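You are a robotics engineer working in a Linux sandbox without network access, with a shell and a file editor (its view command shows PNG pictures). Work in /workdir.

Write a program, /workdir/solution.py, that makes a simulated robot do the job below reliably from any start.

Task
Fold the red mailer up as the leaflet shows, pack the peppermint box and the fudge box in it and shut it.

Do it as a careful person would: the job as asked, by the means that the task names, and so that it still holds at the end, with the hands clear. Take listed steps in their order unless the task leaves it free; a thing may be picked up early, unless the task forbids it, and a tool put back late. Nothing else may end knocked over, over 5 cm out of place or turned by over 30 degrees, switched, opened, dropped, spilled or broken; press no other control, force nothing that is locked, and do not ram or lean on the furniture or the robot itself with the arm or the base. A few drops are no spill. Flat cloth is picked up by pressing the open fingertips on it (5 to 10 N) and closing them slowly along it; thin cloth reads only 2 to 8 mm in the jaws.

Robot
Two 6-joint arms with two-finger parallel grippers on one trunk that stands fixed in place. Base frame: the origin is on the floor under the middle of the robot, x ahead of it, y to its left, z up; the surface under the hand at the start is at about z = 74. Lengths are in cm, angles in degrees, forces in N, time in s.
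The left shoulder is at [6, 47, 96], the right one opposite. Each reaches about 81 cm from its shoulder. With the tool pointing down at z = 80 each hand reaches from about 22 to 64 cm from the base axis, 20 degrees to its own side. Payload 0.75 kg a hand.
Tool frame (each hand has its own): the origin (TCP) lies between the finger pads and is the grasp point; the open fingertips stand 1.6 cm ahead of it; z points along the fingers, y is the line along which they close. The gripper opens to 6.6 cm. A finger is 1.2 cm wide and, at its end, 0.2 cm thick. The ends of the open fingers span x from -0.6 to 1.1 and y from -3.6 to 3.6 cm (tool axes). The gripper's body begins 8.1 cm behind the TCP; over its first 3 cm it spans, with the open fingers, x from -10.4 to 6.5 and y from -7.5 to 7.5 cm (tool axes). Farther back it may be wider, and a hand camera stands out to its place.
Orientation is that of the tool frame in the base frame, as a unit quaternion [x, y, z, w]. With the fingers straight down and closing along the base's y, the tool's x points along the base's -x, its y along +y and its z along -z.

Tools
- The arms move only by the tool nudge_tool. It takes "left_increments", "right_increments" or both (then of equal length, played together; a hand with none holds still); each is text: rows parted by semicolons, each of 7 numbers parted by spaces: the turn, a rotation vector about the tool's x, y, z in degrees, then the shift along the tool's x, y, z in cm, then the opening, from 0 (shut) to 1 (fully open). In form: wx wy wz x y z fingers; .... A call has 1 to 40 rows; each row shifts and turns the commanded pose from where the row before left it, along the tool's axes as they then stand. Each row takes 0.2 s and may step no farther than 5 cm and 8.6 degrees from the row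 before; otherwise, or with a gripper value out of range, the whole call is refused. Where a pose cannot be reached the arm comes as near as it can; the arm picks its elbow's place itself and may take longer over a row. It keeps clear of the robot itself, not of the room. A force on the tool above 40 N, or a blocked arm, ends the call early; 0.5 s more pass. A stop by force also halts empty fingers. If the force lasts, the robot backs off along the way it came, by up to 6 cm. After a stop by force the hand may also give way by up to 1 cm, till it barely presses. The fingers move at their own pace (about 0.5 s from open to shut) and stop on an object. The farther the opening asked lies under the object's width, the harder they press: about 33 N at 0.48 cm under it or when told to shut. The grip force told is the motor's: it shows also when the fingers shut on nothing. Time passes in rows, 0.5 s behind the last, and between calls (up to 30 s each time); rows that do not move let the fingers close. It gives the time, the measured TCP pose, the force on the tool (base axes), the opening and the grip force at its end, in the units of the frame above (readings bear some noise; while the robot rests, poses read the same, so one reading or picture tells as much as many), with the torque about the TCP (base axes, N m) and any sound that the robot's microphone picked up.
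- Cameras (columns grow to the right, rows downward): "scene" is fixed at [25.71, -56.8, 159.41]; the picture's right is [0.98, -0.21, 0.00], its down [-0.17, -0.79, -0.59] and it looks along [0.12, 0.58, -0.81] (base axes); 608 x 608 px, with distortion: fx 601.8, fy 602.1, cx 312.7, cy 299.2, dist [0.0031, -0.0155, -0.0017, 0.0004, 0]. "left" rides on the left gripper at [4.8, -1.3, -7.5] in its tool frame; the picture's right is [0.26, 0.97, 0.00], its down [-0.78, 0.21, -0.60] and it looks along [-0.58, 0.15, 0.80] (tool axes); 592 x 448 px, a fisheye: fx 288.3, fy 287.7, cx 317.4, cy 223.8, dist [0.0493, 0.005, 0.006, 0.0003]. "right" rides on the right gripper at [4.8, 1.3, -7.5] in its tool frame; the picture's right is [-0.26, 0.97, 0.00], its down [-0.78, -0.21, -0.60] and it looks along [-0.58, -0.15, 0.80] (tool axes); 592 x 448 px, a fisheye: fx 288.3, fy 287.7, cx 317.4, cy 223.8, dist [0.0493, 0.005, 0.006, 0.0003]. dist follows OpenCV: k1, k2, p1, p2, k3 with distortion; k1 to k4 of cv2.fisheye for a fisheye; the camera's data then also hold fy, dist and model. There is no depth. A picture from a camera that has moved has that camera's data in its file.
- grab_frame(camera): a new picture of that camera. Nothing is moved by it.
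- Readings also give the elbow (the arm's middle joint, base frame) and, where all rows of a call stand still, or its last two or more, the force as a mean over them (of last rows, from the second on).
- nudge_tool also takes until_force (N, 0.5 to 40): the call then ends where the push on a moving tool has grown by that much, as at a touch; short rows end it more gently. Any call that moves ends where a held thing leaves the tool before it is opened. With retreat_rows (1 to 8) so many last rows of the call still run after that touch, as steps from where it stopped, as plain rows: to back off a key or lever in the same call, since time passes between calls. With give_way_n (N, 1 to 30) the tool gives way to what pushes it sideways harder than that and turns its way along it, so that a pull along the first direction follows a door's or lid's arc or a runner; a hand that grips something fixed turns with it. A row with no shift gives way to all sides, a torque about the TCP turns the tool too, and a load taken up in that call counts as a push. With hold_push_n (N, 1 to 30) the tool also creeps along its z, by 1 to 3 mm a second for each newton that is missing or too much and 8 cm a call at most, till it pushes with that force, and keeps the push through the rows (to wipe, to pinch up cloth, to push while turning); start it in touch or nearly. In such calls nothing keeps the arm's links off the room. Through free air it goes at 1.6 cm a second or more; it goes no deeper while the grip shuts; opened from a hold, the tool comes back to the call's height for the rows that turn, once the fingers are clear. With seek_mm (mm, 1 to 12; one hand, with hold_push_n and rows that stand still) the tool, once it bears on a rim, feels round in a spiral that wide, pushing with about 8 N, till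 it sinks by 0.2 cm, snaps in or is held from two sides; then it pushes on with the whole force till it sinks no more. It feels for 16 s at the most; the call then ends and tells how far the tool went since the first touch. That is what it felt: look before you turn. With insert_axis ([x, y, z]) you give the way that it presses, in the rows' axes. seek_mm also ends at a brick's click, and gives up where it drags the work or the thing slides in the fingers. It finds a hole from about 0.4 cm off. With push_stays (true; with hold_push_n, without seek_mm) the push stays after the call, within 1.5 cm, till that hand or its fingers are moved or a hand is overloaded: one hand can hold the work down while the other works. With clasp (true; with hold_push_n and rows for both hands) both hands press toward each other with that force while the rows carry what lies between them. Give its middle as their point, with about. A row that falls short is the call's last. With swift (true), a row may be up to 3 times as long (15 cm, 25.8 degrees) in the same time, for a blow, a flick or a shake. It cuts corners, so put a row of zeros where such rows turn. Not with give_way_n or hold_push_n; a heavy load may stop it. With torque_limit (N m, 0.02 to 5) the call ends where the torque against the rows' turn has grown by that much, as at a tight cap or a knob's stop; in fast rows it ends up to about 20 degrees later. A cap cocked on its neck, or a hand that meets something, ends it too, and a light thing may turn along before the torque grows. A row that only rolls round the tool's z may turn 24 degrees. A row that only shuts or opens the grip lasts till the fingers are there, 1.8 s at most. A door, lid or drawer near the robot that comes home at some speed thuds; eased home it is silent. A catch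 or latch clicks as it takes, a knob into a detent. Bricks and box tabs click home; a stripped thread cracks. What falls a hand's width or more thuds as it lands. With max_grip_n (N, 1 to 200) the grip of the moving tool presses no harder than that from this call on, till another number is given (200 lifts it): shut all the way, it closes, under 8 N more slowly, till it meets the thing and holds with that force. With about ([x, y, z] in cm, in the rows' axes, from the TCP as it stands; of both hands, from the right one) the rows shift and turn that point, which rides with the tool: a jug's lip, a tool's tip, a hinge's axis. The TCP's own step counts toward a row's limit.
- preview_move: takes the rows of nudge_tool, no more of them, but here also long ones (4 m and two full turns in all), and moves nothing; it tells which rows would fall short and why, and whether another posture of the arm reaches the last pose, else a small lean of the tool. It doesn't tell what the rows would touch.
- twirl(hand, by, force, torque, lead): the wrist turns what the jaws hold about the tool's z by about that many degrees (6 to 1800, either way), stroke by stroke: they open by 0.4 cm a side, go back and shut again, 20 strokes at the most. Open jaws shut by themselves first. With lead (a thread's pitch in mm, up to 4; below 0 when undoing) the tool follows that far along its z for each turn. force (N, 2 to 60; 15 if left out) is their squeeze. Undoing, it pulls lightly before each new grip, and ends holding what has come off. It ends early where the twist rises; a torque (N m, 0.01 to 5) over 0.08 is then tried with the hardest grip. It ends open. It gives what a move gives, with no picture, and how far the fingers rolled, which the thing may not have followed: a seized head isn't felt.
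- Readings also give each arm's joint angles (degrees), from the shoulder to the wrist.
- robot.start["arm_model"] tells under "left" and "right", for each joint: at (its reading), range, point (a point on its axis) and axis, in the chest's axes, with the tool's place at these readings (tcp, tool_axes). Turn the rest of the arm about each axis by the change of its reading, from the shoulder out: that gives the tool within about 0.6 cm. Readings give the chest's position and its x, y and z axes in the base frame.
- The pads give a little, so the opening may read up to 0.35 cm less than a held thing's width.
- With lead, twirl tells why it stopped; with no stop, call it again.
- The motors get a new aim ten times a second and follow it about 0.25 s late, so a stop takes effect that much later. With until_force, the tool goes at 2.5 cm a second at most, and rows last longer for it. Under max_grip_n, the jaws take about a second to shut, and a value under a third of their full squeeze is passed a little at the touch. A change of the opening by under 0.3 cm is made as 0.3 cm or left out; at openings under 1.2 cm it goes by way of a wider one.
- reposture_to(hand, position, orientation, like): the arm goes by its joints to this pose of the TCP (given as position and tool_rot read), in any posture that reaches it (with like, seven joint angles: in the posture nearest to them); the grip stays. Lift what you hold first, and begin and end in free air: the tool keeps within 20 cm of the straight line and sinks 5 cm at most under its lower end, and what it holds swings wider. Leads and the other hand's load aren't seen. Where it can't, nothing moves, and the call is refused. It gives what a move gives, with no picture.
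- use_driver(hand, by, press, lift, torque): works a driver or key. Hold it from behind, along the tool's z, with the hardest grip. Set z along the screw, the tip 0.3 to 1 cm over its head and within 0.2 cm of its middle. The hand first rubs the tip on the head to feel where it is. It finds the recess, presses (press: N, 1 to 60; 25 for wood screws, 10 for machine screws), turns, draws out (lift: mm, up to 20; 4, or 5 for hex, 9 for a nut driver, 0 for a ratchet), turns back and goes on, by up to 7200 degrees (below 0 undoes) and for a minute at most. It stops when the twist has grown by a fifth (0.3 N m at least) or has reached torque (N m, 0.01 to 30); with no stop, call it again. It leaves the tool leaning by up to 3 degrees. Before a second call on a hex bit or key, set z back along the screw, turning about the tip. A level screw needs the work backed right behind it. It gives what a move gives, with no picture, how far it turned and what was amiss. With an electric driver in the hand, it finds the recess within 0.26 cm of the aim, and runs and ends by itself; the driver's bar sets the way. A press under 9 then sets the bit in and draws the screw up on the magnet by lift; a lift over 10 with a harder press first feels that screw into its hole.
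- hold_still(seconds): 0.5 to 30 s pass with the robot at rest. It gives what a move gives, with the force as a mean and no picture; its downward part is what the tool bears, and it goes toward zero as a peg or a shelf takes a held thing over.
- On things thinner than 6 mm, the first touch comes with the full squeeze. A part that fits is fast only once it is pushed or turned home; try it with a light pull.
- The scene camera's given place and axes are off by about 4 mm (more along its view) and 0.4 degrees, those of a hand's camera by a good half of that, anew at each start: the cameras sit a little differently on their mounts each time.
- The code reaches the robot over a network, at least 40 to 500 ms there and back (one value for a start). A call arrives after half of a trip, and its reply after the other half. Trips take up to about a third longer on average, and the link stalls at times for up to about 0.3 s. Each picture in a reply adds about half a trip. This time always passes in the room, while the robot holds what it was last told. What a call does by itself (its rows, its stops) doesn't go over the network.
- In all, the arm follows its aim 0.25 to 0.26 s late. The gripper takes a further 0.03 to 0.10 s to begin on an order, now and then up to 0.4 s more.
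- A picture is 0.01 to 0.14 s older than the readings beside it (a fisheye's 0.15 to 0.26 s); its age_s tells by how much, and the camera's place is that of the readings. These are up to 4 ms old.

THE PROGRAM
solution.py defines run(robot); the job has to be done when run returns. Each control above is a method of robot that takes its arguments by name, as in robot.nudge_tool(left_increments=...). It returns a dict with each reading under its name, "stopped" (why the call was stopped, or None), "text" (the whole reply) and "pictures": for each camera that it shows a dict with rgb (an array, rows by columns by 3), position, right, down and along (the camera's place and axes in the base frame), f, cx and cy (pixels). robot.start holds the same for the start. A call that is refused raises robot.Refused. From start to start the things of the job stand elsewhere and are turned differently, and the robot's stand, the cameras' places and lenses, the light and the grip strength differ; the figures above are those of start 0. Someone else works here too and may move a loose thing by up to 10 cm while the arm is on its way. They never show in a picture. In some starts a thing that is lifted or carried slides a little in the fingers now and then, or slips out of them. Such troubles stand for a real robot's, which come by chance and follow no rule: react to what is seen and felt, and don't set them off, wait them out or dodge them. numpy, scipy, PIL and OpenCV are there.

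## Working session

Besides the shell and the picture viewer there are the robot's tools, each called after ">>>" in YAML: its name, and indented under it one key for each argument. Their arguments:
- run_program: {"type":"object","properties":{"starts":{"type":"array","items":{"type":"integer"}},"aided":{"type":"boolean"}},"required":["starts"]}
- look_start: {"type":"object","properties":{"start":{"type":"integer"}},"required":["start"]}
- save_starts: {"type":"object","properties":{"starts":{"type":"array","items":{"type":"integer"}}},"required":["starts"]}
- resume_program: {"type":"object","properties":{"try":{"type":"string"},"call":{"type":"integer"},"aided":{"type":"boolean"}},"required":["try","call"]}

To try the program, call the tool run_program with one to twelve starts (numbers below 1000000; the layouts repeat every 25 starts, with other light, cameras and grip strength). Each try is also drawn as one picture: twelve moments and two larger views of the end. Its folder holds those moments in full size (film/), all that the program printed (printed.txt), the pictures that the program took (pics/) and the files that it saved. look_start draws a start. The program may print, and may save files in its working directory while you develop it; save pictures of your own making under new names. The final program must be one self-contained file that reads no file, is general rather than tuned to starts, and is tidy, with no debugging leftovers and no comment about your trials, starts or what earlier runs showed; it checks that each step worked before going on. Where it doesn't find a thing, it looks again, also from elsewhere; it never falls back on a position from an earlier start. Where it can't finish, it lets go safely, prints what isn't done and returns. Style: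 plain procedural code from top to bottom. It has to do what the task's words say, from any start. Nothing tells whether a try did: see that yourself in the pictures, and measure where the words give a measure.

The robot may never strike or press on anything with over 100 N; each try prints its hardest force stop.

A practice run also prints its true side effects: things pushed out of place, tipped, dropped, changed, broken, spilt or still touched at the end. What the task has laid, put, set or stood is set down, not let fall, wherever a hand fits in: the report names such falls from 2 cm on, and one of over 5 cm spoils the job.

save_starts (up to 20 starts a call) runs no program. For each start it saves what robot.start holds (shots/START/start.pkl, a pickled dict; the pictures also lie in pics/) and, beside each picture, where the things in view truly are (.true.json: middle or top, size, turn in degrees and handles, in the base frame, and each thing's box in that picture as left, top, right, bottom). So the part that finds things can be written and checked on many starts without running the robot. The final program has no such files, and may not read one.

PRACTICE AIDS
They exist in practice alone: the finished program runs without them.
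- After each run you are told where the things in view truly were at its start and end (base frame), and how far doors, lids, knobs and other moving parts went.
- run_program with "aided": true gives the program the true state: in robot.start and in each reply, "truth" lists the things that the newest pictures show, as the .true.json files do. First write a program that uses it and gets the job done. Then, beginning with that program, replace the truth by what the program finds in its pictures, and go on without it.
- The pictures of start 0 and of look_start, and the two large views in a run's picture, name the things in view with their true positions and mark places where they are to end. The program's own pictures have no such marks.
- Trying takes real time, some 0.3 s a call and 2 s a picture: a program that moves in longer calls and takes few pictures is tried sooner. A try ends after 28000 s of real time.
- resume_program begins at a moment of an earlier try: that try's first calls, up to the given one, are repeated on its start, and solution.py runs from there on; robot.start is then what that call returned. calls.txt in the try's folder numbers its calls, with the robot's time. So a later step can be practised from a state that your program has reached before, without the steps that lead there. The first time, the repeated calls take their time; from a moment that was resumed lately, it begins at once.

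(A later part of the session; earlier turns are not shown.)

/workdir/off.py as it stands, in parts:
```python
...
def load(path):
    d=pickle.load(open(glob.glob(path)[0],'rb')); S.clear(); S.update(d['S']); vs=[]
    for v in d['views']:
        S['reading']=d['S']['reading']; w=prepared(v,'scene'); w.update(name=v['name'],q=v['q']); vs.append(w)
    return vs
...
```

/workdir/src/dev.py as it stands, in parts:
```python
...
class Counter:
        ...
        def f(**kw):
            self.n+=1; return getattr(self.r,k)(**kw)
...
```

```bash
cd /workdir; for n in 8 16 11 22; do echo "### $n"; sed -n '/== back2/,/== seat1/p' runs/062_start$n/log.txt | grep -E '^(pushed|rolled|pinched|front pushed|== side1|released|back upright|TROUBLE|HEARD|stop)' | sed -E 's/ (lbe|lfe|lw|rw|L)=-?[0-9]+//g; s/\|l [^|]*//' | cut -c1-150; done
```

```text
### 8
pushed M(-0.7,-0.4,0.4,y-1,t1) B=92 lo=1 lt=1 rfe=104 ri=8 ro=32 rt=8 |r -1.9,-17.2,9.0 e0.1,-0.1,0.1 f9 
pushed M(-0.7,-0.4,0.3,y-1,t1) B=92 lo=1 lt=1 rfe=104 ri=6 ro=76 rt=7 |r -2.1,-9.8,12.4 e0.2,-0.1,0.1 f7 
pushed M(-0.7,-0.4,0.2,y-1,t1) B=92 lt=1 rfe=104 ri=13 ro=90 rt=14 |r -1.9,-6.2,11.4 e0.4,-0.2,-0.2 f16 
== side1 done, call 268, t=590 M(-0.8,-0.3,0.1,y-2,t0) B=92 F=83 lt=1 ri=1 rt=2 |r -1.8,-21.1,16.0 e0.2,0.0,0.2 f10 
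rolled M(-0.9,-0.4,0.1,y-2,t0) B=92 lt=1 rbe=96 rfe=104 ri=84 ro=90 rt=30 |r 0.2,-8.2,5.2 e0.2,-0.2,-0.1 f6 
rolled M(-0.9,-0.4,0.1,y-2,t0) B=92 lt=1 rbe=96 rfe=96 ri=113 ro=90 rt=28 |r 0.0,-9.0,2.2 e0.0,0.1,-0.2 f7 
rolled M(-0.9,-0.4,0.1,y-2,t0) B=92 lt=1 rbe=95 rfe=91 ri=126 ro=90 rt=28 |r -0.0,-10.2,1.2 e-0.0,0.0,-0.3 f12 
stop stopped in row 2 (right hand): the held thing left the tool; the commanded pose is now the measured one ['stopped in row 2 (right hand): the held
stop stopped in row 2 (right hand): the held thing left the tool; the commanded pose is now the measured one ['stopped in row 2 (right hand): the held
stop stopped in row 3 (right hand): the held thing left the tool; the commanded pose is now the measured one ['stopped in row 3 (right hand): the held
pinched 17 0.84 M(-0.5,-0.2,0.3,y-2,t1) B=91 lt=1 rbe=90 rfe=90 ri=120 ro=90 rt=59 |r 0.3,-9.4,1.0 e0.3,-0.4,-0.2 f7 w0.84 
front pushed M(0.4,-1.0,0.4,y-5,t1) B=91 F=84 lo=1 lt=1 rbe=90 rfe=90 ri=119 ro=90 rt=60 |r 0.9,-10.3,1.3 e0.5,-0.5,0.1 f13 w0.90 
back upright M(-0.5,-0.6,0.5,y0,t2) B=91 lo=1 lt=1 rbe=90 rfe=90 ri=119 ro=90 rt=61 |r 0.6,-9.9,1.4 e0.1,-0.0,0.2 f4 w0.87 
pushed 0 g16 M(-0.8,-0.6,0.1,y0,t0) B=91 lt=1 rbe=90 rfe=90 ri=119 ro=90 rt=61 |r 0.5,-9.9,0.9 e-0.2,-0.0,-0.6 f14 w0.84 
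released M(-0.7,-0.6,0.2,y0,t0) B=92 rbe=89 rfe=88 ri=77 ro=52 rt=35 |r 0.5,-9.5,8.7 e0.2,0.2,-0.1 f8 
TROUBLE seat1 the right side wall did not lock
### 16
pushed M(-0.8,0.9,0.4,y-1,t1) B=91 lo=1 rfe=104 ri=8 ro=29 rt=9 |r -2.2,-17.3,8.6 e-0.2,-0.2,-0.2 f9 
pushed M(-0.9,0.9,0.3,y-1,t1) B=91 lo=1 rbe=91 rfe=104 ri=6 ro=75 rt=7 |r -2.2,-10.0,12.0 e0.1,-0.3,-0.2 f9 
pushed M(-1.0,0.9,0.2,y-2,t0) B=91 rfe=104 ri=11 ro=90 rt=13 |r -2.0,-6.4,11.5 e0.2,-0.4,-0.1 f13 
== side1 done, call 280, t=527 M(-1.0,0.9,0.1,y-2,t0) B=91 F=84 ri=1 rt=1 |r -2.1,-21.3,15.9 e-0.1,-0.2,0.1 f7 
rolled M(-0.9,0.9,0.1,y-2,t0) B=91 rbe=94 rfe=104 ri=43 ro=90 rt=67 |r 0.3,-8.1,5.4 e0.3,-0.1,0.1 f8 
rolled M(-0.9,0.9,0.1,y-2,t0) B=91 rbe=94 rfe=96 ri=79 ro=90 rt=66 |r 0.1,-9.1,2.3 e0.1,0.1,0.0 f7 
rolled M(-0.9,0.9,0.1,y-2,t0) B=91 rbe=94 rfe=93 ri=90 ro=90 rt=66 |r 0.1,-10.0,1.5 e0.1,0.2,0.0 f8 
pinched 17 0.85 M(-0.8,1.0,0.1,y-2,t0) B=91 rbe=90 rfe=90 ri=116 ro=90 rt=64 |r 0.1,-9.4,1.0 e0.1,-0.4,-0.2 f8 w0.85 
stop None ["left hand out of reach, approached as far as the arm can: row 6 (row 6: the arm would meet the robot's body; short by 1.5 cm and 0.0 degre
front pushed M(-0.6,0.8,0.1,y0,t0) B=82 F=91 rbe=90 rfe=90 ri=116 ro=90 rt=64 |r 0.8,-9.6,1.0 e0.2,-0.2,-0.0 f5 w0.85 
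back upright M(-0.7,0.8,0.1,y1,t0) B=90 rbe=90 rfe=90 ri=116 ro=90 rt=64 |r 0.8,-9.5,1.0 e0.2,-0.1,0.0 f4 w0.85 
pushed 0 g17 M(-0.7,0.8,0.1,y1,t0) B=90 rbe=90 rfe=90 ri=116 ro=90 rt=64 |r 0.8,-9.6,1.0 e-0.0,-0.0,-0.0 f17 w0.85 
pushed 0 g17 M(-0.7,0.8,0.1,y1,t0) B=91 rbe=90 rfe=90 ri=112 ro=90 rt=68 |r 0.8,-9.6,0.9 e-0.0,-0.0,-0.1 f25 w0.85 
pushed 0 g10 M(-0.7,0.7,0.1,y1,t0) B=91 F=91 rbe=90 rfe=90 ri=111 ro=90 rt=69 |r 0.7,-9.6,0.5 e-0.1,-0.1,-0.4 f27 w0.89 
released M(-0.8,0.5,0.2,y1,t0) B=91 rbe=89 rfe=88 ri=70 ro=55 rt=40 |r -0.1,-9.8,8.1 e-0.4,-0.2,-0.7 f8 
TROUBLE seat1 the right side wall did not lock
### 11
pushed M(0.6,-0.4,0.2,y-0,t0) B=91 rfe=104 ri=8 ro=32 rt=9 |r -2.2,-17.2,8.8 e-0.2,-0.1,-0.1 f8 
pushed M(0.6,-0.4,0.1,y-1,t0) B=91 rfe=104 ri=6 ro=76 rt=7 |r -2.3,-9.9,12.1 e-0.0,-0.2,-0.1 f8 
pushed M(0.5,-0.5,0.1,y-1,t0) B=91 rfe=104 ri=11 ro=90 rt=14 |r -2.3,-6.3,11.4 e-0.0,-0.4,-0.2 f15 
== side1 done, call 268, t=536 M(0.5,-0.5,0.1,y-1,t0) B=91 F=84 ri=1 rt=1 |r -2.2,-21.3,15.9 e-0.2,-0.2,0.1 f7 
rolled M(0.5,-0.5,0.1,y-1,t0) B=91 rbe=98 rfe=102 ri=27 ro=91 rt=81 |r 0.0,-8.1,5.4 e0.0,-0.1,0.1 f8 
rolled M(0.5,-0.5,0.1,y-1,t0) B=91 rbe=97 rfe=94 ri=50 ro=90 rt=93 |r -0.1,-9.2,2.4 e-0.1,-0.1,0.1 f5 
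rolled M(0.5,-0.5,0.1,y-1,t0) B=91 rbe=92 rfe=90 ri=61 ro=89 rt=95 |r -0.0,-10.2,1.6 e-0.0,0.0,0.1 f8 
stop stopped in row 1 (right hand): the held thing left the tool; the commanded pose is now the measured one ['stopped in row 1 (right hand): the held
pinched 33 0.81 M(0.8,-0.2,0.2,y-0,t0) B=91 F=85 rbe=90 rfe=90 ri=111 ro=90 rt=70 |r 0.2,-9.4,1.2 e0.2,-0.4,-0.0 f11 w0.81 
front pushed M(0.9,-0.6,0.3,y-5,t0) B=90 F=90 rbe=90 rfe=90 ri=111 ro=90 rt=69 |r -0.5,-9.7,1.3 e0.3,0.0,0.1 f2 w0.83 
back upright M(0.1,-0.5,0.2,y-1,t0) B=91 F=90 rbe=90 rfe=90 ri=110 ro=90 rt=70 |r -0.6,-9.6,1.3 e0.1,0.3,0.1 f1 w0.81 
pushed 0 g12 M(0.1,-0.5,0.1,y-1,t0) B=91 F=90 rbe=90 rfe=90 ri=107 ro=90 rt=73 |r -0.6,-9.6,1.1 e-0.1,-0.0,-0.2 f16 w0.87 
pushed 0 g12 M(0.1,-0.5,0.1,y-1,t0) B=91 F=90 rbe=90 rfe=90 ri=101 ro=90 rt=79 |r -0.7,-9.6,0.9 e-0.0,-0.0,-0.1 f18 w0.87 
HEARD 336 click, click
pushed 2 g10 M(0.0,-0.5,0.1,y-1,t0) B=91 F=90 rbe=90 rfe=90 ri=100 ro=90 rt=80 |r -0.9,-9.7,0.5 e-0.2,-0.0,-0.5 f21 w0.89 
released M(0.0,-0.5,0.1,y-1,t0) B=91 rbe=90 rfe=90 ri=99 ro=90 rt=80 |r 0.1,-9.6,8.8 e-0.2,-0.1,0.0 f8 
### 22
pushed M(-0.5,-0.1,0.3,y-0,t1) B=90 rfe=104 ri=7 ro=32 rt=8 |r -2.2,-17.2,8.8 e-0.2,-0.1,-0.1 f10 
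pushed M(-0.5,-0.1,0.2,y-1,t0) B=90 rfe=104 ri=6 ro=76 rt=7 |r -2.2,-10.1,12.2 e0.1,-0.3,-0.1 f8 
pushed M(-0.6,-0.1,0.2,y-1,t0) B=90 rfe=104 ri=12 ro=91 rt=14 |r -2.0,-6.3,11.6 e0.3,-0.3,-0.0 f14 
== side1 done, call 279, t=630 M(-0.6,-0.1,0.1,y-1,t0) B=91 F=83 ri=1 rt=1 |r -2.2,-21.1,16.0 e-0.2,-0.1,0.2 f8 
rolled M(-0.6,-0.1,0.1,y-1,t0) B=91 rbe=99 rfe=102 ri=27 ro=91 rt=79 |r 0.4,-8.0,5.7 e0.4,-0.0,0.4 f8 
rolled M(-0.6,-0.1,0.1,y-1,t0) B=91 rbe=96 rfe=93 ri=54 ro=90 rt=90 |r 0.3,-9.1,2.6 e0.3,0.0,0.2 f8 
rolled M(-0.6,-0.1,0.1,y-1,t0) B=91 rbe=92 rfe=90 ri=68 ro=89 rt=92 |r 0.3,-10.3,1.6 e0.3,-0.1,0.1 f9 
stop stopped in row 1 (right hand): the held thing left the tool; the commanded pose is now the measured one ['stopped in row 1 (right hand): the held
pinched 32 0.81 M(-0.4,-0.1,0.2,y-1,t0) B=91 rbe=90 rfe=90 ri=110 ro=90 rt=70 |r 0.1,-9.5,1.2 e0.1,-0.5,0.0 f12 w0.81 
front pushed M(0.2,-0.4,0.4,y-3,t1) B=85 F=90 lo=1 rbe=90 rfe=90 ri=111 ro=90 rt=69 |r 0.3,-9.8,1.6 e0.3,-0.4,0.4 f8 w0.82 
back upright M(-1.2,-0.2,0.5,y0,t2) B=89 F=90 lo=2 rbe=90 rfe=90 ri=111 ro=90 rt=69 |r -0.6,-9.5,1.9 e0.1,-0.1,0.7 f5 w0.82 
pushed 0 g12 M(-1.6,-0.2,0.1,y-1,t0) B=89 F=90 rbe=90 rfe=90 ri=107 ro=90 rt=73 |r -1.2,-9.6,1.1 e-0.6,-0.1,-0.8 f8 w0.87 
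released M(-1.7,-0.1,0.2,y-1,t0) B=89 rbe=90 rfe=90 ri=106 ro=90 rt=73 |r 0.3,-9.8,8.8 e0.0,-0.3,0.0 f8 
HEARD 352 click, click
```

```bash
cd /workdir; for n in 11 22; do echo "### $n"; sed -n '/== side2/,/== seat2/p' runs/062_start$n/log.txt | grep -E '^(pushed|rolled|pinched|pressed|released|TROUBLE|HEARD)' | sed -E 's/ (rbe|rfe|lw|rw|L|ro|rt|ri)=-?[0-9]+//g; s/\|r [^|]*//' | cut -c1-150; done; for n in 0 13; do echo "### $n"; sed -n '/== ear3/,/== roll1/p' runs/062_start$n/log.txt | grep -v ODD | head -22 | sed -E 's/ (lfe|lw|rw|L)=-?[0-9]+//g' | cut -c1-200; done
```

```text
### 11
rolled M(0.5,-0.2,0.1,y-3,t0) lbe=98 lfe=101 li=11 lo=91 lt=92 |l 0.5,7.9,5.6 e0.5,-0.1,0.3 f5 
rolled M(0.5,-0.2,0.1,y-3,t0) lbe=96 lfe=97 li=36 lo=90 lt=99 |l 0.6,8.9,2.7 e0.6,-0.3,0.4 f8 
rolled M(0.5,-0.2,0.1,y-2,t0) lbe=94 lfe=95 li=52 lo=90 lt=99 |l 0.6,10.0,1.8 e0.6,-0.2,0.3 f16 
pinched 30 0.83 M(0.6,-0.5,0.2,y-2,t0) F=90 lbe=90 lfe=90 li=110 lo=90 lt=70 |l 0.5,9.6,1.6 e0.5,0.6,0.4 f7 w0.83 
pushed 0 g11 M(0.6,-0.4,0.2,y-2,t0) F=90 lbe=90 lfe=90 li=102 lo=90 lt=78 |l 0.4,9.7,1.4 e-0.1,0.1,-0.3 f13 w0.88 
HEARD 457 click, click
pushed 2 g12 M(0.6,-0.4,0.2,y-2,t0) F=90 lbe=90 lfe=90 li=100 lo=90 lt=80 |l 0.4,9.7,1.3 e-0.0,-0.0,-0.1 f17 w0.89 
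released M(0.7,-0.3,0.2,y-3,t0) lbe=90 lfe=90 li=99 lo=90 lt=80 |l 0.6,9.8,8.8 e0.3,0.2,0.0 f8 
pressed 2 M(0.7,-0.3,0.2,y-3,t0) lbe=90 lfe=90 li=99 lo=90 lt=80 |l 0.5,10.0,6.8 e0.0,0.0,-0.1 f16 w0.22 
pressed 2 M(0.6,-0.2,0.2,y-3,t0) lbe=90 lfe=90 li=97 lo=90 lt=83 |l 0.4,9.9,6.7 e-0.0,-0.0,-0.1 f21 w0.23 
### 22
rolled M(-1.0,0.1,0.1,y1,t0) lbe=97 lfe=102 li=11 lo=91 lt=91 |l 0.1,7.9,5.7 e0.1,-0.1,0.3 f6 
rolled M(-1.0,0.1,0.1,y1,t0) B=89 lbe=96 lfe=97 li=34 lo=90 lt=99 |l 0.2,8.8,2.8 e0.2,-0.4,0.4 f7 
rolled M(-1.0,0.1,0.1,y1,t0) lbe=94 lfe=95 li=48 lo=90 lt=99 |l 0.1,9.8,1.9 e0.1,-0.4,0.4 f15 
pinched 32 0.82 M(-0.6,-0.2,0.1,y-0,t0) B=89 lbe=90 lfe=90 li=110 lo=90 lt=70 |l 0.5,9.7,1.4 e0.5,0.7,0.2 f11 w0.82 
pushed 0 g12 M(-0.6,-0.2,0.1,y-0,t0) B=89 lbe=90 lfe=90 li=100 lo=90 lt=80 |l 0.4,9.8,1.3 e-0.1,0.1,-0.1 f10 w0.89 
HEARD 460 click, click
pushed 2 g9 M(-0.7,-0.1,0.1,y-0,t0) B=89 lbe=90 lfe=90 li=100 lo=90 lt=80 |l 0.2,9.9,0.7 e-0.3,0.1,-0.6 f13 w0.89 
released M(-0.8,-0.0,0.1,y-0,t0) lbe=90 lfe=90 li=99 lo=90 lt=80 |l 0.1,10.0,8.7 e-0.2,0.1,-0.1 f7 
pressed 2 M(-0.8,-0.0,0.1,y-0,t0) lbe=90 lfe=90 li=97 lo=90 lt=82 |l 0.4,9.9,6.8 e0.0,0.0,-0.0 f13 w0.18 
pressed 2 M(-0.8,-0.0,0.1,y-0,t0) lbe=90 lfe=90 li=92 lo=90 lt=87 |l 0.4,10.0,6.8 e-0.0,0.0,-0.1 f21 w0.20 
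### 0
== ear3 done, call 203, t=446 M(-0.6,-0.3,0.4,y1,t3) B=23 F=85 lbe=100 rbe=91 rfe=172 |l -5.7,0.9,4.4 e-0.2,-0.2,0.4 f4 w0.18 |r -5.5,-6.6,2.8 e-0.1,-0.1,-0.2 f8 w0.68 
fit 0.84 place [35.61  2.04 12.08] F=89 B=18 lbe=100 rfe=172 rbe=100
   M(-0.6,-0.3,0.5,y-0,t4) B=23 F=86 lbe=100 rbe=91 rfe=172 
ear pinched M(-0.6,-0.2,0.6,y-0,t4) B=23 F=86 lbe=90 rbe=91 rfe=172 |l 7.8,9.5,3.7 e0.1,0.0,0.1 f20 w0.18 |r -5.6,-6.5,3.1 e-0.0,-0.0,0.1 f5 w0.66 
back upright M(-0.6,-0.3,0.6,y-0,t3) B=63 F=87 lbe=92 lo=2 rbe=91 rfe=172 |l 3.0,9.4,3.3 e0.1,-0.1,0.4 f12 w0.19 |r -5.6,-6.5,3.1 e-0.0,-0.1,0.1 f4 w0.66 
== back2 done, call 220, t=478 M(-0.5,-0.3,0.6,y-0,t3) B=63 F=87 lbe=92 lo=2 rbe=91 rfe=172 |l 3.0,9.4,3.3 e0.2,-0.1,0.4 f11 w0.19 |r -5.6,-6.5,3.1 e-0.0,-0.1,0.1 f4 w0.66 
BAD back2 B=63 
let go M(-0.6,-0.4,0.2,y-0,t0) B=60 F=84 lbe=91 rfe=104 |l 3.0,9.4,3.3 e0.1,-0.1,0.3 f11 w0.19 |r -4.6,-15.2,12.9 e-0.1,-0.0,-0.1 f12 
fit 0.87 place [35.58  1.89 11.4 ] F=86 B=87 lbe=90 rfe=100 rbe=100
   M(-0.5,-0.3,0.2,y-0,t0) B=60 F=84 lbe=91 rfe=104 
under M(-0.1,-0.5,0.8,y3,t4) B=60 F=84 lbe=88 lo=4 rfe=104 |l 2.9,9.8,3.3 e0.2,-0.1,0.2 f8 w0.18 |r -1.9,-20.6,2.0 e0.1,-0.0,-0.0 f9 
set down M(-0.0,-0.7,0.2,y3,t0) B=60 F=84 lbe=89 lo=1 rfe=104 ri=5 ro=11 rt=6 |l 2.9,9.4,3.2 e0.1,-0.3,0.3 f16 w0.19 |r -1.9,-19.8,3.7 e0.1,0.0,0.0 f11 
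pushed M(-0.2,-0.7,0.4,y2,t1) B=60 F=84 lbe=90 lo=1 rfe=104 ri=7 ro=32 rt=8 |l 2.9,9.4,3.2 e0.1,-0.3,0.3 f14 w0.19 |r -2.3,-17.2,8.6 e-0.3,-0.1,-0.3 f6 
pushed M(-0.3,-0.6,0.3,y2,t1) B=60 lbe=90 lo=1 rbe=91 rfe=104 ri=5 ro=78 rt=6 |l 2.9,9.3,3.2 e0.1,-0.3,0.3 f12 w0.18 |r -2.2,-10.0,12.0 e0.0,-0.3,-0.3 f7 
pushed M(-0.4,-0.6,0.2,y1,t0) B=60 F=84 lbe=90 rfe=120 ri=12 ro=92 rt=15 |l 2.9,9.3,3.2 e0.1,-0.4,0.3 f12 w0.18 |r -2.0,-6.3,11.6 e0.3,-0.3,-0.1 f11 
let go M(-0.5,-0.6,0.2,y1,t0) B=60 F=84 lbe=91 ri=1 ro=51 rt=1 |l 2.9,9.2,3.2 e0.1,-0.4,0.3 f9 w0.18 |r -2.1,-21.3,15.7 e-0.1,-0.2,-0.1 f9 
== side1 done, call 253, t=534 M(-0.5,-0.6,0.2,y1,t0) B=60 F=84 lbe=91 ri=1 ro=51 rt=1 |l 2.9,9.2,3.2 e0.1,-0.5,0.3 f9 w0.18 |r -2.0,-21.3,15.9 e0.0,-0.2,0.0 f8 
rolled M(-0.5,-0.6,0.1,y1,t0) B=61 F=84 lbe=90 rbe=102 rfe=145 ri=67 ro=94 rt=38 |l 2.9,9.2,3.2 e0.1,-0.5,0.3 f7 w0.18 |r 0.5,-8.1,5.9 e0.5,-0.1,0.6 f12 
rolled M(-0.4,-0.6,0.1,y1,t0) B=61 F=84 lbe=90 rbe=101 rfe=145 ri=66 ro=94 rt=39 |l 3.0,9.2,3.2 e0.2,-0.5,0.3 f7 w0.18 |r 0.9,-7.6,5.5 e0.9,1.6,3.2 f33 
rolled M(-0.4,-0.6,0.1,y1,t0) B=61 F=85 lbe=90 rbe=100 rfe=144 ri=69 ro=94 rt=37 |l 2.9,9.2,3.2 e0.1,-0.5,0.3 f7 w0.18 |r 1.0,-7.7,5.4 e1.0,2.5,3.9 f26 
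stop stopped in row 4 (right hand): the force on the tool passed its limit at 40 N (the readings are from after the stop); the commanded pose is now the measured one ['stopped in row 4 (right hand): t
drawn 3 M(-0.4,-0.9,0.2,y2,t0) B=61 F=84 lbe=89 rbe=98 rfe=118 ri=72 ro=92 rt=37 |l 2.8,9.0,3.2 e0.0,0.0,-0.0 f2 w0.18 |r 1.2,-7.7,5.5 e-0.0,-0.1,0.0 f3 w5.50 
### 13
== ear3 done, call 218, t=436 M(-0.8,-0.1,0.4,y0,t3) B=22 F=85 lbe=100 rbe=91 rfe=172 |l -6.0,1.6,4.3 e0.0,-0.1,0.4 f5 w0.18 |r -5.4,-6.5,3.3 e0.1,-0.0,0.3 f8 w0.67 
fit 0.84 place [35.92  1.9  12.39] F=86 B=18 lbe=100 rfe=172 rbe=100
   M(-0.6,-0.4,0.5,y-0,t3) B=22 F=85 lbe=100 rbe=91 rfe=172 
ear pinched M(-0.6,-0.4,0.5,y-1,t4) B=22 F=85 lbe=91 rbe=91 rfe=172 |l 7.9,9.6,3.7 e0.1,0.1,0.1 f22 w0.18 |r -5.2,-6.8,3.5 e0.0,-0.1,0.5 f6 w0.67 
back upright M(-0.6,-0.6,0.6,y-0,t3) B=92 F=88 lbe=91 lo=3 rbe=91 rfe=172 |l 3.0,9.3,3.4 e0.2,-0.2,0.5 f15 w0.20 |r -5.3,-6.9,3.5 e0.0,-0.1,0.5 f7 w0.67 
== back2 done, call 235, t=465 M(-0.6,-0.6,0.6,y-0,t3) B=92 F=88 lbe=91 lo=3 rbe=91 rfe=172 |l 3.0,9.3,3.4 e0.2,-0.2,0.5 f15 w0.20 |r -5.3,-6.9,3.5 e0.0,-0.1,0.5 f6 w0.67 
let go M(-0.6,-0.6,0.1,y-1,t0) B=92 F=81 lbe=89 rfe=104 |l 3.0,9.2,3.4 e0.1,-0.3,0.5 f13 w0.18 |r -4.6,-15.5,13.0 e-0.1,-0.3,0.0 f12 
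fit 0.92 place [36.22  1.52 12.37] F=84 B=92 lbe=90 rfe=100 rbe=100
   M(-0.8,-0.2,0.1,y-1,t0) B=92 F=81 lbe=89 rfe=104 
under M(-0.4,-0.0,0.9,y1,t3) B=92 F=81 lbe=89 lo=2 lt=1 |l 2.9,10.1,3.6 e0.3,-0.0,0.5 f11 w0.20 |r -2.0,-20.6,2.0 e-0.0,-0.0,-0.0 f12 
set down M(-0.4,0.1,0.2,y1,t0) B=92 lbe=90 lt=1 rfe=104 ri=5 ro=11 rt=5 |l 2.9,9.9,3.4 e0.2,0.0,0.5 f19 w0.18 |r -2.1,-19.7,3.7 e-0.1,0.1,0.0 f16 
pushed M(-0.5,0.1,0.2,y1,t0) B=92 lbe=90 lt=1 rfe=104 ri=7 ro=33 rt=8 |l 2.9,9.9,3.4 e0.3,-0.0,0.5 f17 w0.18 |r -2.2,-17.2,8.8 e-0.2,-0.1,-0.1 f8 
pushed M(0.2,0.4,0.4,y2,t2) B=92 lbe=91 lo=2 lt=1 rfe=104 ri=5 ro=63 rt=7 |l 3.3,10.4,3.4 e0.7,0.5,0.5 f20 w0.22 |r -1.3,-11.6,12.0 e1.0,-1.9,-0.3 f17 
stop stopped in row 7 (right hand): the force on the tool passed its limit at 40 N (the readings are from after the stop); the commanded pose is now the measured one ['stopped in row 7 (right hand): t
pushed M(0.6,1.3,0.2,y1,t0) B=92 lbe=93 lt=1 rfe=104 ri=3 ro=64 rt=6 |l 4.0,11.1,3.4 e0.0,-0.0,0.0 f5 w0.20 |r -0.9,-10.9,11.4 e-0.0,-0.0,-0.0 f3 w4.27 
let go M(0.2,1.6,0.1,y-2,t0) B=92 F=84 lbe=95 lt=1 ri=1 rt=1 |l 4.0,11.1,3.4 e0.1,-0.0,0.0 f2 w0.18 |r -2.5,-21.2,15.2 e-0.5,-0.1,-0.7 f9 
== side1 done, call 268, t=514 M(0.2,1.6,0.1,y-2,t0) B=92 F=84 lbe=95 lt=1 ri=1 rt=1 |l 4.0,11.1,3.4 e0.1,-0.0,0.0 f1 w0.18 |r -2.4,-21.2,15.2 e-0.4,-0.1,-0.6 f8 
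rolled M(0.1,1.5,0.1,y-2,t0) B=92 lbe=95 lt=1 rbe=91 rfe=103 ri=1 ro=39 rt=1 |l 4.0,11.0,3.4 e0.0,-0.1,0.0 f1 w0.18 |r -0.0,-8.0,5.1 e-0.0,0.0,-0.3 f6 
rolled M(0.1,1.5,0.1,y-2,t0) B=92 lbe=95 lt=1 rbe=91 rfe=103 ri=1 ro=20 rt=1 |l 4.0,11.0,3.4 e-0.0,-0.1,0.0 f2 w0.18 |r 0.1,-9.3,2.1 e0.1,-0.2,-0.3 f6 
rolled M(0.1,1.4,0.1,y-2,t0) B=92 lbe=95 lt=1 rbe=91 rfe=98 ri=1 ro=10 rt=1 |l 3.9,11.0,3.4 e-0.0,-0.1,0.0 f1 w0.18 |r 0.1,-10.3,1.3 e0.1,-0.1,-0.2 f11 
drawn 0 M(0.1,1.4,0.1,y-2,t0) B=92 lbe=95 lt=1 rbe=91 rfe=86 ro=10 |l 3.9,11.0,3.4 e-0.0,-0.1,0.0 f1 w0.18 |r -0.1,-9.6,1.0 e-0.1,-0.2,-0.2 f16 
drawn 0 M(0.1,1.4,0.2,y-2,t0) B=92 lbe=95 lt=1 rbe=91 rfe=84 ro=14 |l 3.9,11.0,3.4 e-0.0,-0.1,0.0 f1 w0.18 |r -0.1,-9.2,1.0 e-0.1,-0.2,-0.2 f17 
```

```bash
cd /workdir; ls runs/062_start0 | head -40 | tr '\n' ' '; echo; ls runs/062_start0/pics | sed -n '1,400p' | grep png | tail -75 | tr '\n' ' '; echo; sed -n '205,222p' runs/062_start0/calls.txt | cut -c1-160; awk '$1>=204 && $1<=222' runs/062_start0/calls_log.txt; for n in 11 22; do sed -n '/== flap/,/== wing2/p' runs/062_start$n/log.txt | sed -E 's/ [pf]\([^)]*\)//g' | cut -c1-170 | grep -E '^swept'; grep -E '^== seat2' runs/062_start$n/log.txt | cut -c1-150; done
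```

```text
calls.txt calls_log.txt ck_116.4.pkl ck_192.0.pkl ck_268.8.pkl ck_345.7.pkl ck_422.6.pkl ck_446.2.pkl ck_47.7.pkl ck_478.5.pkl ck_534.5.pkl ck_594.4.pkl ck_636.9.pkl ck_89.8.pkl film film.png log.txt pics printed.txt solution.py v_check_428.pkl v_check_456.pkl v_check_486.pkl v_check_603.pkl v_check_617.pkl v_locate_112.pkl v_locate_188.pkl v_locate_265.pkl v_locate_94.pkl v_survey_43.pkl v_sweet_61.pkl 
036_scene.png 038_scene.png 043_scene.png 044_left.png 045_right.png 048_scene.png 049_left.png 050_right.png 053_right.png 068_scene.png 072_scene.png 077_left.png 078_right.png 090_left.png 091_right.png 094_scene.png 126_left.png 128_right.png 130_scene.png 160_left.png 161_right.png 163_scene.png 177_scene.png 182_scene.png 188_left.png 191_scene.png 193_scene.png 198_scene.png 204_scene.png 207_scene.png 211_scene.png 214_scene.png 218_scene.png 220_scene.png 224_right.png 229_scene.png 233_scene.png 235_scene.png 241_left.png 246_scene.png 250_scene.png 252_scene.png 257_scene.png 259_right.png 265_scene.png 269_scene.png 272_scene.png 275_scene.png 278_scene.png 283_scene.png 285_scene.png 292_scene.png 295_scene.png 298_scene.png 301_scene.png 304_scene.png 307_scene.png 310_scene.png 313_scene.png 316_scene.png 318_scene.png 324_left.png 328_scene.png 329_left.png 333_left.png 338_scene.png 342_scene.png 344_scene.png 349_scene.png 353_scene.png 357_scene.png 361_scene.png 366_scene.png 373_scene.png 376_scene.png 
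205 449.7 s nudge_tool
206 454.9 s nudge_tool
207 456.2 s hold_still
208 456.5 s grab_frame
209 459.5 s nudge_tool
210 460.5 s nudge_tool
211 462.4 s nudge_tool
212 463.7 s hold_still
213 463.9 s grab_frame
214 472.5 s nudge_tool
215 473.8 s nudge_tool
216 475.1 s hold_still
217 475.4 s grab_frame
218 476.8 s hold_still
219 477.1 s grab_frame
220 478.5 s hold_still
221 480.9 s nudge_tool
222 482.6 s nudge_tool
204 448 {'l': 1} [-0.  -0.7 -0.5 -1.2 -0.   1. ] [ 0.1 -1.  -0.1 -0.   0.2  0. ] 
205 450 {'l': 6} [-0.3 -1.2  0.1 -0.4  0.4  0.3] [ 0.1 -1.  -0.3 -0.2  0.4  0.3] 
206 455 {'l': 22} [-0.3  0.7 -1.  -0.5  0.5  0.4] [ 0.1 -0.9 -0.1 -0.   0.3 -0. ] 
209 460 {'l': 10} [ 0.2 -1.3 -0.  -0.4 -0.1  0. ] [ 0.1 -0.8 -0.2 -0.1  0.3  0.1] 
210 460 {'l': 1} [-0.3 -1.3 -0.8 -0.4  0.3  0.2] [ 0.1 -0.8 -0.2 -0.1  0.3  0. ] 
211 462 {'l': 1} [-0.2 -1.2 -0.8 -0.4  0.4  0.2] [ 0.  -0.7 -0.2  0.2  0.4 -0.2] 
214 472 {'l': 37} [ 0.3  0.9  0.  -0.2  0.3 -0.3] [ 0.1 -0.6 -0.3 -0.1  0.3  0.2] 
215 474 {'l': 3} [ 0.1  1.3  0.1  0.4 -0.6 -0.7] [ 0.1 -0.6 -0.2 -0.1  0.3  0.2] 
221 481 {'r': 8} [ 0.1  1.2  0.   0.7 -0.5 -0.5] [-0.4 -1.3  0.4  0.4  0.6 -0.5] 
222 483 {'r': 5} [ 0.1  1.2  0.   0.7 -0.5 -0.5] [-0.3 -1.2  0.3 -0.4  0.3  0. ] 
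swept M(0.1,-0.6,0.2,y-0,t0) B=91 F=90 L=8 T=79 lw=67 |l 5.2,10.4,11.8 e0.5,0.4,-0.0 f16 |r -1.2,-9.8,4.0 e0.1,-0.0,-0.0 f6 w0.84 
swept M(0.1,-0.6,0.1,y-0,t0) B=90 F=90 T=79 lw=140 |l 5.4,5.9,11.3 e-0.1,0.3,-0.5 f15 |r -1.2,-9.9,4.0 e0.1,-0.0,-0.0 f6 w0.84 
swept M(-0.2,-0.6,0.6,y-3,t0) B=91 F=90 L=15 T=79 lw=101 rw=22 |l -1.0,9.4,4.5 e0.2,-0.1,0.5 f5 w0.87 |r 5.7,-10.8,12.2 e1.1,-0.8,0.4 f17 
swept M(-0.3,-0.3,0.4,y-4,t1) B=91 F=90 L=20 T=79 lw=101 rw=15 |l -1.0,9.7,4.5 e0.2,0.2,0.5 f4 w0.89 |r 6.5,-6.3,12.2 e1.0,-0.7,0.4 f14 
== seat2 done, call 480, t=835 M(0.6,-0.2,0.2,y-3,t0) lbe=90 lfe=90 li=96 lo=90 lt=83 rbe=90 rfe=90 ri=99 ro=90 rt=81 |l 0.5,9.9,9.8 e0.0,-0.0,0.1 f7 
swept M(-0.3,-0.2,0.1,y1,t0) B=91 F=90 L=2 T=75 lw=86 |l 4.6,9.9,11.6 e-0.1,-0.1,-0.2 f14 |r -0.8,-9.5,4.0 e0.3,0.1,-0.0 f7 w0.85 
swept M(-0.3,-0.2,0.1,y1,t0) B=90 F=90 L=-2 T=75 lw=138 |l 5.3,5.2,12.1 e-0.1,-0.4,0.3 f15 |r -0.8,-9.5,4.0 e0.3,0.1,-0.0 f5 w0.85 
swept M(-0.5,-0.4,0.2,y-2,t0) B=91 F=90 L=15 T=74 lw=102 rw=23 |l -0.9,9.6,4.2 e0.3,0.1,0.2 f9 w0.85 |r 5.9,-10.7,12.3 e1.2,-0.7,0.5 f17 
swept M(-0.7,-0.3,0.1,y-3,t0) B=91 F=90 L=24 T=74 lw=102 rw=15 |l -0.9,9.6,4.2 e0.3,0.1,0.2 f8 w0.85 |r 6.5,-6.4,11.9 e1.0,-0.8,0.1 f13 
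== seat2 done, call 483, t=970 M(-0.8,-0.0,0.1,y-0,t0) lbe=90 lfe=90 li=92 lo=90 lt=88 rbe=90 rfe=90 ri=94 ro=90 rt=87 |l 0.3,9.9,9.8 e-0.0,-0.1,0.0 f
```

```bash
cd /workdir; sed -n '/== flap/,/== wing2/p' runs/058_start7/log.txt | cut -c1-220; python3 - <<'E'
from PIL import Image
import glob
fs=sorted(glob.glob('runs/062_start0/pics/*_scene.png'))
sel=[f for f in fs if 244<int(f.split('/')[-1][:3])<253][:2]
for n in (3,11,22):
    fs=sorted(glob.glob(f'runs/062_start{n}/pics/*_scene.png')); print(n,[f.split('/')[-1][:3] for f in fs[-26:]])
print(sel)
E
grep -n 'wing2 done\|wing1 done' runs/062_start{3,11,22}/log.txt | cut -c1-80
```

```text
== flap done, call 441, t=848 M(0.3,-0.2,0.1,y-1,t0) B=90 F=90 T=79 |l -0.2,13.5,19.4 e0.1,-0.2,0.6 f13 |r -1.1,-9.7,4.0 e0.4,0.3,-0.0 f2 w0.83 
swept M(-0.1,-0.1,0.4,y1,t2) B=91 F=90 L=7 lw=65 |l 5.2,10.4,11.9 e0.6,0.4,0.1 f18 |r -1.1,-9.7,4.0 e0.4,0.3,-0.0 f3 w0.86 
swept M(-0.0,-0.1,0.4,y-0,t2) F=90 L=-1 T=79 lw=141 |l 5.7,5.7,11.8 e0.2,0.1,0.0 f16 |r -1.1,-9.7,4.0 e0.4,0.2,-0.0 f3 w0.83 
pinched M(0.1,-0.2,0.3,y-0,t1) B=89 F=90 T=79 lw=172 |l 5.5,5.0,11.8 e0.1,-0.2,-0.0 f12 w0.73 |r -1.1,-9.7,4.0 e0.5,0.2,-0.0 f2 w0.83 
let go M(0.1,-0.2,0.2,y-0,t0) B=89 F=90 T=79 lw=101 |l 4.8,17.9,16.1 e0.1,-0.1,0.3 f16 |r -1.1,-9.7,4.0 e0.5,0.2,-0.0 f2 w0.83 
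== wing1 done, call 459, t=881 M(0.1,-0.2,0.2,y-0,t0) B=89 F=90 T=79 lw=101 |l 4.7,17.9,16.1 e0.1,-0.1,0.3 f15 |r -1.1,-9.7,4.0 e0.5,0.2,-0.0 f2 w0.83 
wall held M(0.2,-0.4,0.1,y-0,t0) B=89 F=90 lw=101 |l -0.8,9.5,4.0 e0.4,-0.0,0.0 f8 w0.86 |r -1.0,-9.8,4.0 e0.5,0.1,-0.0 f4 w0.83 
swept M(-0.1,-0.4,0.4,y-1,t1) B=91 F=90 L=4 lw=101 rw=73 |l -0.9,9.5,4.0 e0.3,0.1,0.0 f6 w0.86 |r 5.0,-10.3,11.9 e0.3,-0.3,0.1 f15 
swept M(-0.0,-0.3,0.4,y-0,t2) F=90 L=-1 T=79 lw=101 rw=143 |l -1.0,9.6,4.0 e0.2,0.1,0.0 f6 w0.86 |r 5.5,-5.5,11.8 e0.0,0.1,-0.0 f15 
pinched M(0.1,-0.3,0.3,y-0,t1) B=89 F=90 T=79 lw=101 rw=172 |l -1.0,9.6,4.0 e0.2,0.1,0.0 f6 w0.86 |r 5.5,-4.9,11.8 e0.1,0.3,-0.0 f11 w0.78 
let go M(0.1,-0.3,0.2,y-0,t0) B=89 F=90 L=-1 T=79 lw=101 rw=101 |l -1.0,9.6,4.0 e0.2,0.1,0.0 f5 w0.86 |r 4.7,-18.0,16.0 e-0.0,0.0,0.2 f14 
== wing2 done, call 486, t=935 M(0.1,-0.3,0.2,y-0,t0) B=89 F=90 L=-1 T=79 lw=101 rw=101 |l -1.0,9.6,4.0 e0.2,0.1,0.0 f6 w0.86 |r 4.6,-18.0,16.0 e-0.0,-0.0,0.2 f13 
3 ['622', '628', '631', '635', '640', '642', '649', '657', '660', '664', '669', '671', '680', '685', '689', '692', '695', '698', '701', '704', '707', '710', '713', '716', '721', '723']
11 ['612', '618', '621', '625', '630', '632', '639', '647', '650', '654', '659', '661', '670', '675', '679', '682', '685', '688', '691', '694', '697', '700', '703', '706', '711', '713']
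22 ['616', '622', '625', '629', '634', '636', '643', '651', '654', '658', '663', '665', '674', '679', '683', '686', '689', '692', '695', '698', '701', '704', '707', '710', '715', '717']
['runs/062_start0/pics/246_scene.png', 'runs/062_start0/pics/250_scene.png']
runs/062_start3/log.txt:167:== wing1 done, call 612, t=1010 M(-0.1,0.8,0.1,y1,t0
runs/062_start3/log.txt:173:== wing2 done, call 641, t=1061 M(-0.6,0.8,0.4,y-1,t
runs/062_start11/log.txt:163:== wing1 done, call 601, t=1072 M(0.1,-0.7,0.1,y-0,
runs/062_start11/log.txt:169:== wing2 done, call 630, t=1126 M(0.1,-0.8,0.6,y-1,
runs/062_start22/log.txt:163:== wing1 done, call 604, t=1228 M(-0.2,-0.2,0.1,y1,
runs/062_start22/log.txt:169:== wing2 done, call 633, t=1289 M(-1.0,-0.5,0.1,y-4
```

```bash
cd /workdir; python3 - <<'E'
from PIL import Image
import glob,json,numpy as np
def crop(f,P=(39,0,82),w=130):
    im=Image.open(f); c=json.load(open(f.replace('.png','.json')))
    q=np.array([c['right'],c['down'],c['along']])@(np.array(P)-np.array(c['position'])); u,v=c['f']*q[0]/q[2]+c['cx'],c['f']*q[1]/q[2]+c['cy']
    return im.crop((int(u-w),int(v-w),int(u+w),int(v+w))).resize((400,400),Image.LANCZOS)
L=['runs/062_start3/pics/657_scene.png','runs/062_start11/pics/647_scene.png','runs/062_start22/pics/651_scene.png','runs/062_start0/pics/246_scene.png','runs/062_start0/pics/250_scene.png','runs/062_start0/pics/259_right.png']
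W=Image.new('RGB',(1200,800))
for i,f in enumerate(L):
    W.paste(crop(f) if 'scene' in f else Image.open(f).resize((400,303)),(400*(i%3),400*(i//3)))
W.save('t.png')
E
```

```text
(no output)
```

View /workdir/t.png

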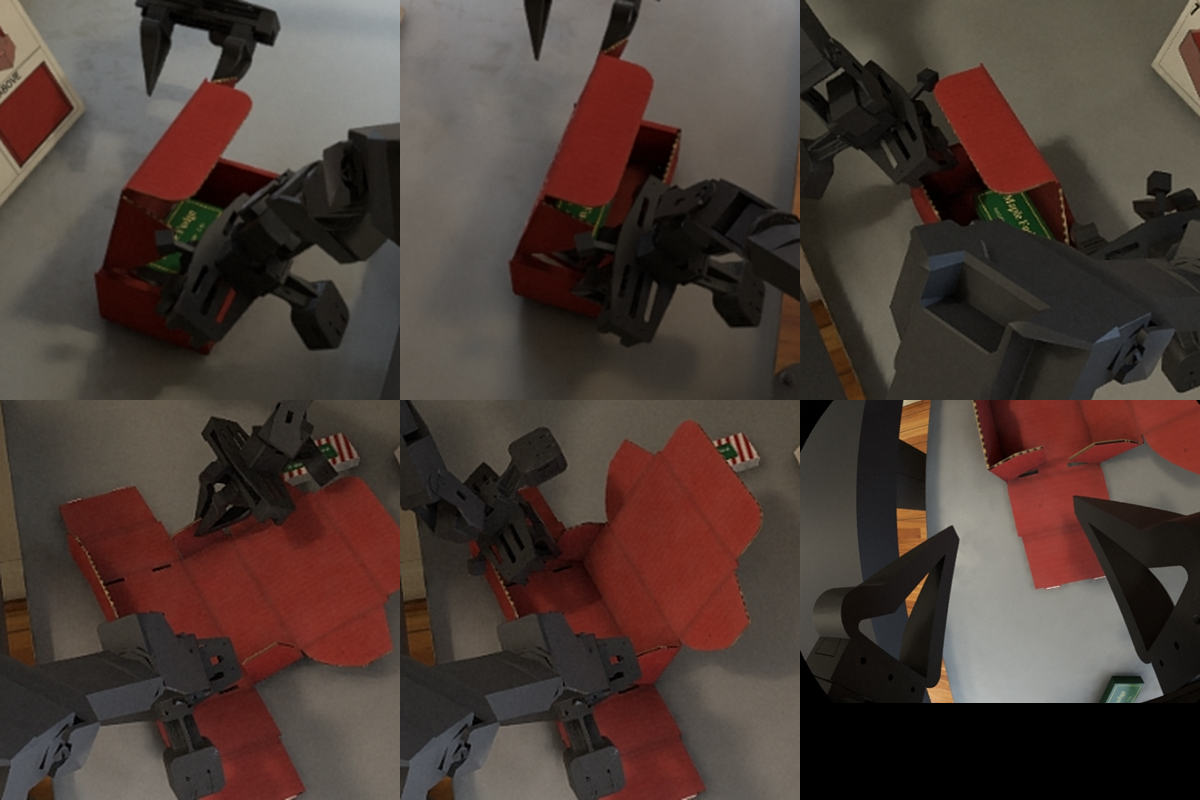

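```bash
cd /workdir; diff <(sed -n '/^def wing_sweep/,/^def ridge_grip\|^import os/p' runs/058_start7/solution.py) <(sed -n '/^def wing_sweep/,/^def ridge_grip\|^import os/p' solution.py); grep -A8 '^def wing2' runs/058_start7/solution.py; grep '== seat2\|== hold3' runs/058_start7/log.txt runs/057_start7/log.txt | cut -c1-200; awk '$1>=604 && $1<=633' runs/062_start22/calls_log.txt; echo; awk '$1>=459 && $1<=486' runs/058_start7/calls_log.txt
```

```text
24c24,26
< import os, pickle, glob, time
---
> 
> 
> def ridge_grip(hand, lid, flap=112, gap=3.5, press=0):
def wing2():
    take_wall('left')
    back_off('right',8)
    move(right=shifted(aimed('right'),[0,-8,0]))
    fold_wing('right')
def run(robot): stages(robot,[survey,first_drag,ear1,ear2,back1,front1,ear3,back2,side1,roll1,square,seat1,ear4,side2,roll2,close2,seat2,hold3,flap,wing1,wing2])
runs/058_start7/log.txt:== hold3 done, call 416, t=786 M(0.3,0.1,0.2,y-0,t0) B=90 F=90 |l 1.1,15.2,16.2 e-0.2,0.3,0.5 f7 w0.34 |r -1.0,-9.3,4.0 e0.2,0.2,0.0 f11 w0.83 
runs/057_start7/log.txt:== seat2 done, call 402, t=761 M(0.4,-0.3,0.1,y-3,t0) lbe=90 lfe=90 li=86 lo=90 lt=93 rbe=90 rfe=90 ri=96 ro=90 rt=84 |l 0.4,9.1,9.7 e-0.1,-0.0,0.1 f8 w0.34 |r -0.1,-9.7,2.9 e0
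605 1236 {'l': 35} [ 0.2  1.3  0.7 -1.  -0.1  0.1] [-0.1  0.6  0.1  0.7 -0.3  0.1] 
606 1238 {'l': 5} [-0.4  1.3 -0.1 -1.2 -0.4  1. ] [-0.1  0.6  0.1  0.7 -0.3  0.1] 
607 1239 {'l': 1} [-0.3  1.4  0.7 -0.9  0.4  0.4] [-0.1  0.6  0.1  0.7 -0.3  0.1] 
608 1241 {'l': 1} [ 0.   1.4  0.8 -0.8  0.   0.5] [ 0.1  0.6  0.2  0.6 -0.5  0.2] 
611 1244 {'r': 1} [-0.1  1.4  0.8 -0.7 -0.1  0.4] [ 0.1  0.7  0.1  0.4 -0.3  0.3] 
612 1247 {'r': 7} [-0.1  1.4  0.8 -0.7 -0.1  0.4] [-0.2 -1.6  0.3  0.7 -0.1 -1.1] 
613 1248 {'r': 5} [-0.1  1.4  0.8 -0.5 -0.1  0.1] [-0.6 -1.3  0.4  0.4 -0.6 -0.8] 
614 1257 {'r': 39} [-0.1  1.4  0.7 -0.4 -0.1  0.2] [ 0.1  0.7 -0.5 -0.4 -0.2  0.2] 
615 1259 {'r': 6} [-0.1  1.4  0.7 -0.4 -0.   0.3] [ 0.1  0.9 -1.  -0.6 -0.4  0.6] 
616 1263 {'r': 15} [-0.1  1.4  0.7 -0.4 -0.1  0.9] [ 1.3 -1.4  0.5  0.2 -0.4 -0.1] 
619 1268 {'r': 9} [-0.2  1.5  0.5 -0.1 -0.1  1. ] [ 1.1  1.1 -0.4 -0.4 -0.   0.2] 
622 1272 {'r': 2} [-0.2  1.5  0.5 -0.1 -0.1  1. ] [ 0.7  0.9 -0.3 -0.5 -0.3  0.4] 
623 1273 {'r': 1} [-0.2  1.5  0.5 -0.1 -0.1  1. ] [ 0.   0.8 -0.4 -0.6 -0.   0.4] 
627 1282 {'r': 10} [-0.4  1.4  0.5 -0.1 -0.1  1.5] [-0.3 -1.3  0.3 -0.7  0.4 -0.3] 
628 1284 {'r': 4} [-0.4  1.4  0.5 -0.1 -0.1  1. ] [-0.4 -1.3  0.  -0.6  0.1  0.4] 

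460 889 {'l': 35} [ 0.2  0.8  0.3 -0.1  0.1 -0.5] [-0.   0.2  0.1  0.6 -0.2 -0.4] 
461 891 {'l': 5} [-0.2  0.8 -0.5 -0.2 -0.4 -0. ] [-0.   0.2  0.1  0.6 -0.2 -0.4] 
462 892 {'l': 1} [-0.1  0.5  0.3  0.3  0.1 -0.7] [-0.   0.2  0.1  0.6 -0.2 -0.4] 
463 893 {'l': 1} [ 0.2  0.5  0.5  0.6  0.2 -1. ] [ 0.   0.2  0.   0.7 -0.4 -0.4] 
466 896 {'r': 1} [ 0.1  0.5  0.5  0.8  0.1 -1.1] [ 0.   0.2  0.1  0.1  0.  -0.1] 
467 898 {'r': 7} [ 0.2  0.5  0.4  0.9  0.2 -1. ] [ 0.2 -1.2  0.2  0.4  0.5 -0.3] 
468 900 {'r': 5} [ 0.1  0.5  0.4  0.9  0.2 -1.1] [-0.3 -1.   0.4  0.1 -0.4  0. ] 
469 908 {'r': 39} [ 0.1  0.6  0.3  0.9  0.2 -1.1] [ 0.3  0.4 -0.7 -0.5 -0.6  0.4] 
470 910 {'r': 6} [ 0.1  0.6  0.3  0.9  0.2 -1.1] [ 0.1  0.3 -0.3  0.1 -0.7  0. ] 
471 914 {'r': 15} [ 0.   0.5  0.3  0.9  0.1 -0.9] [ 0.7 -1.6  0.5  0.2 -0.4  0.1] 
474 918 {'r': 9} [ 0.1  0.6  0.2  1.   0.1 -1.4] [ 0.1  0.5 -0.7 -0.1 -0.5  0.3] 
477 922 {'r': 2} [ 0.1  0.6  0.2  1.   0.1 -1.4] [-0.1  0.2 -0.2  0.  -0.3  0.1] 
478 923 {'r': 1} [ 0.1  0.6  0.2  1.   0.1 -1.4] [-0.2  0.3 -0.2 -0.1 -0.2  0.3] 
482 931 {'r': 10} [ 0.1  0.7  0.1  1.   0.1 -1.3] [-0.3 -1.5  0.2 -0.6  0.1  0.1] 
483 932 {'r': 4} [ 0.1  0.7  0.1  1.   0.1 -1.3] [-0.1 -1.6  0.4 -0.8 -0.3  0.6] 
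```

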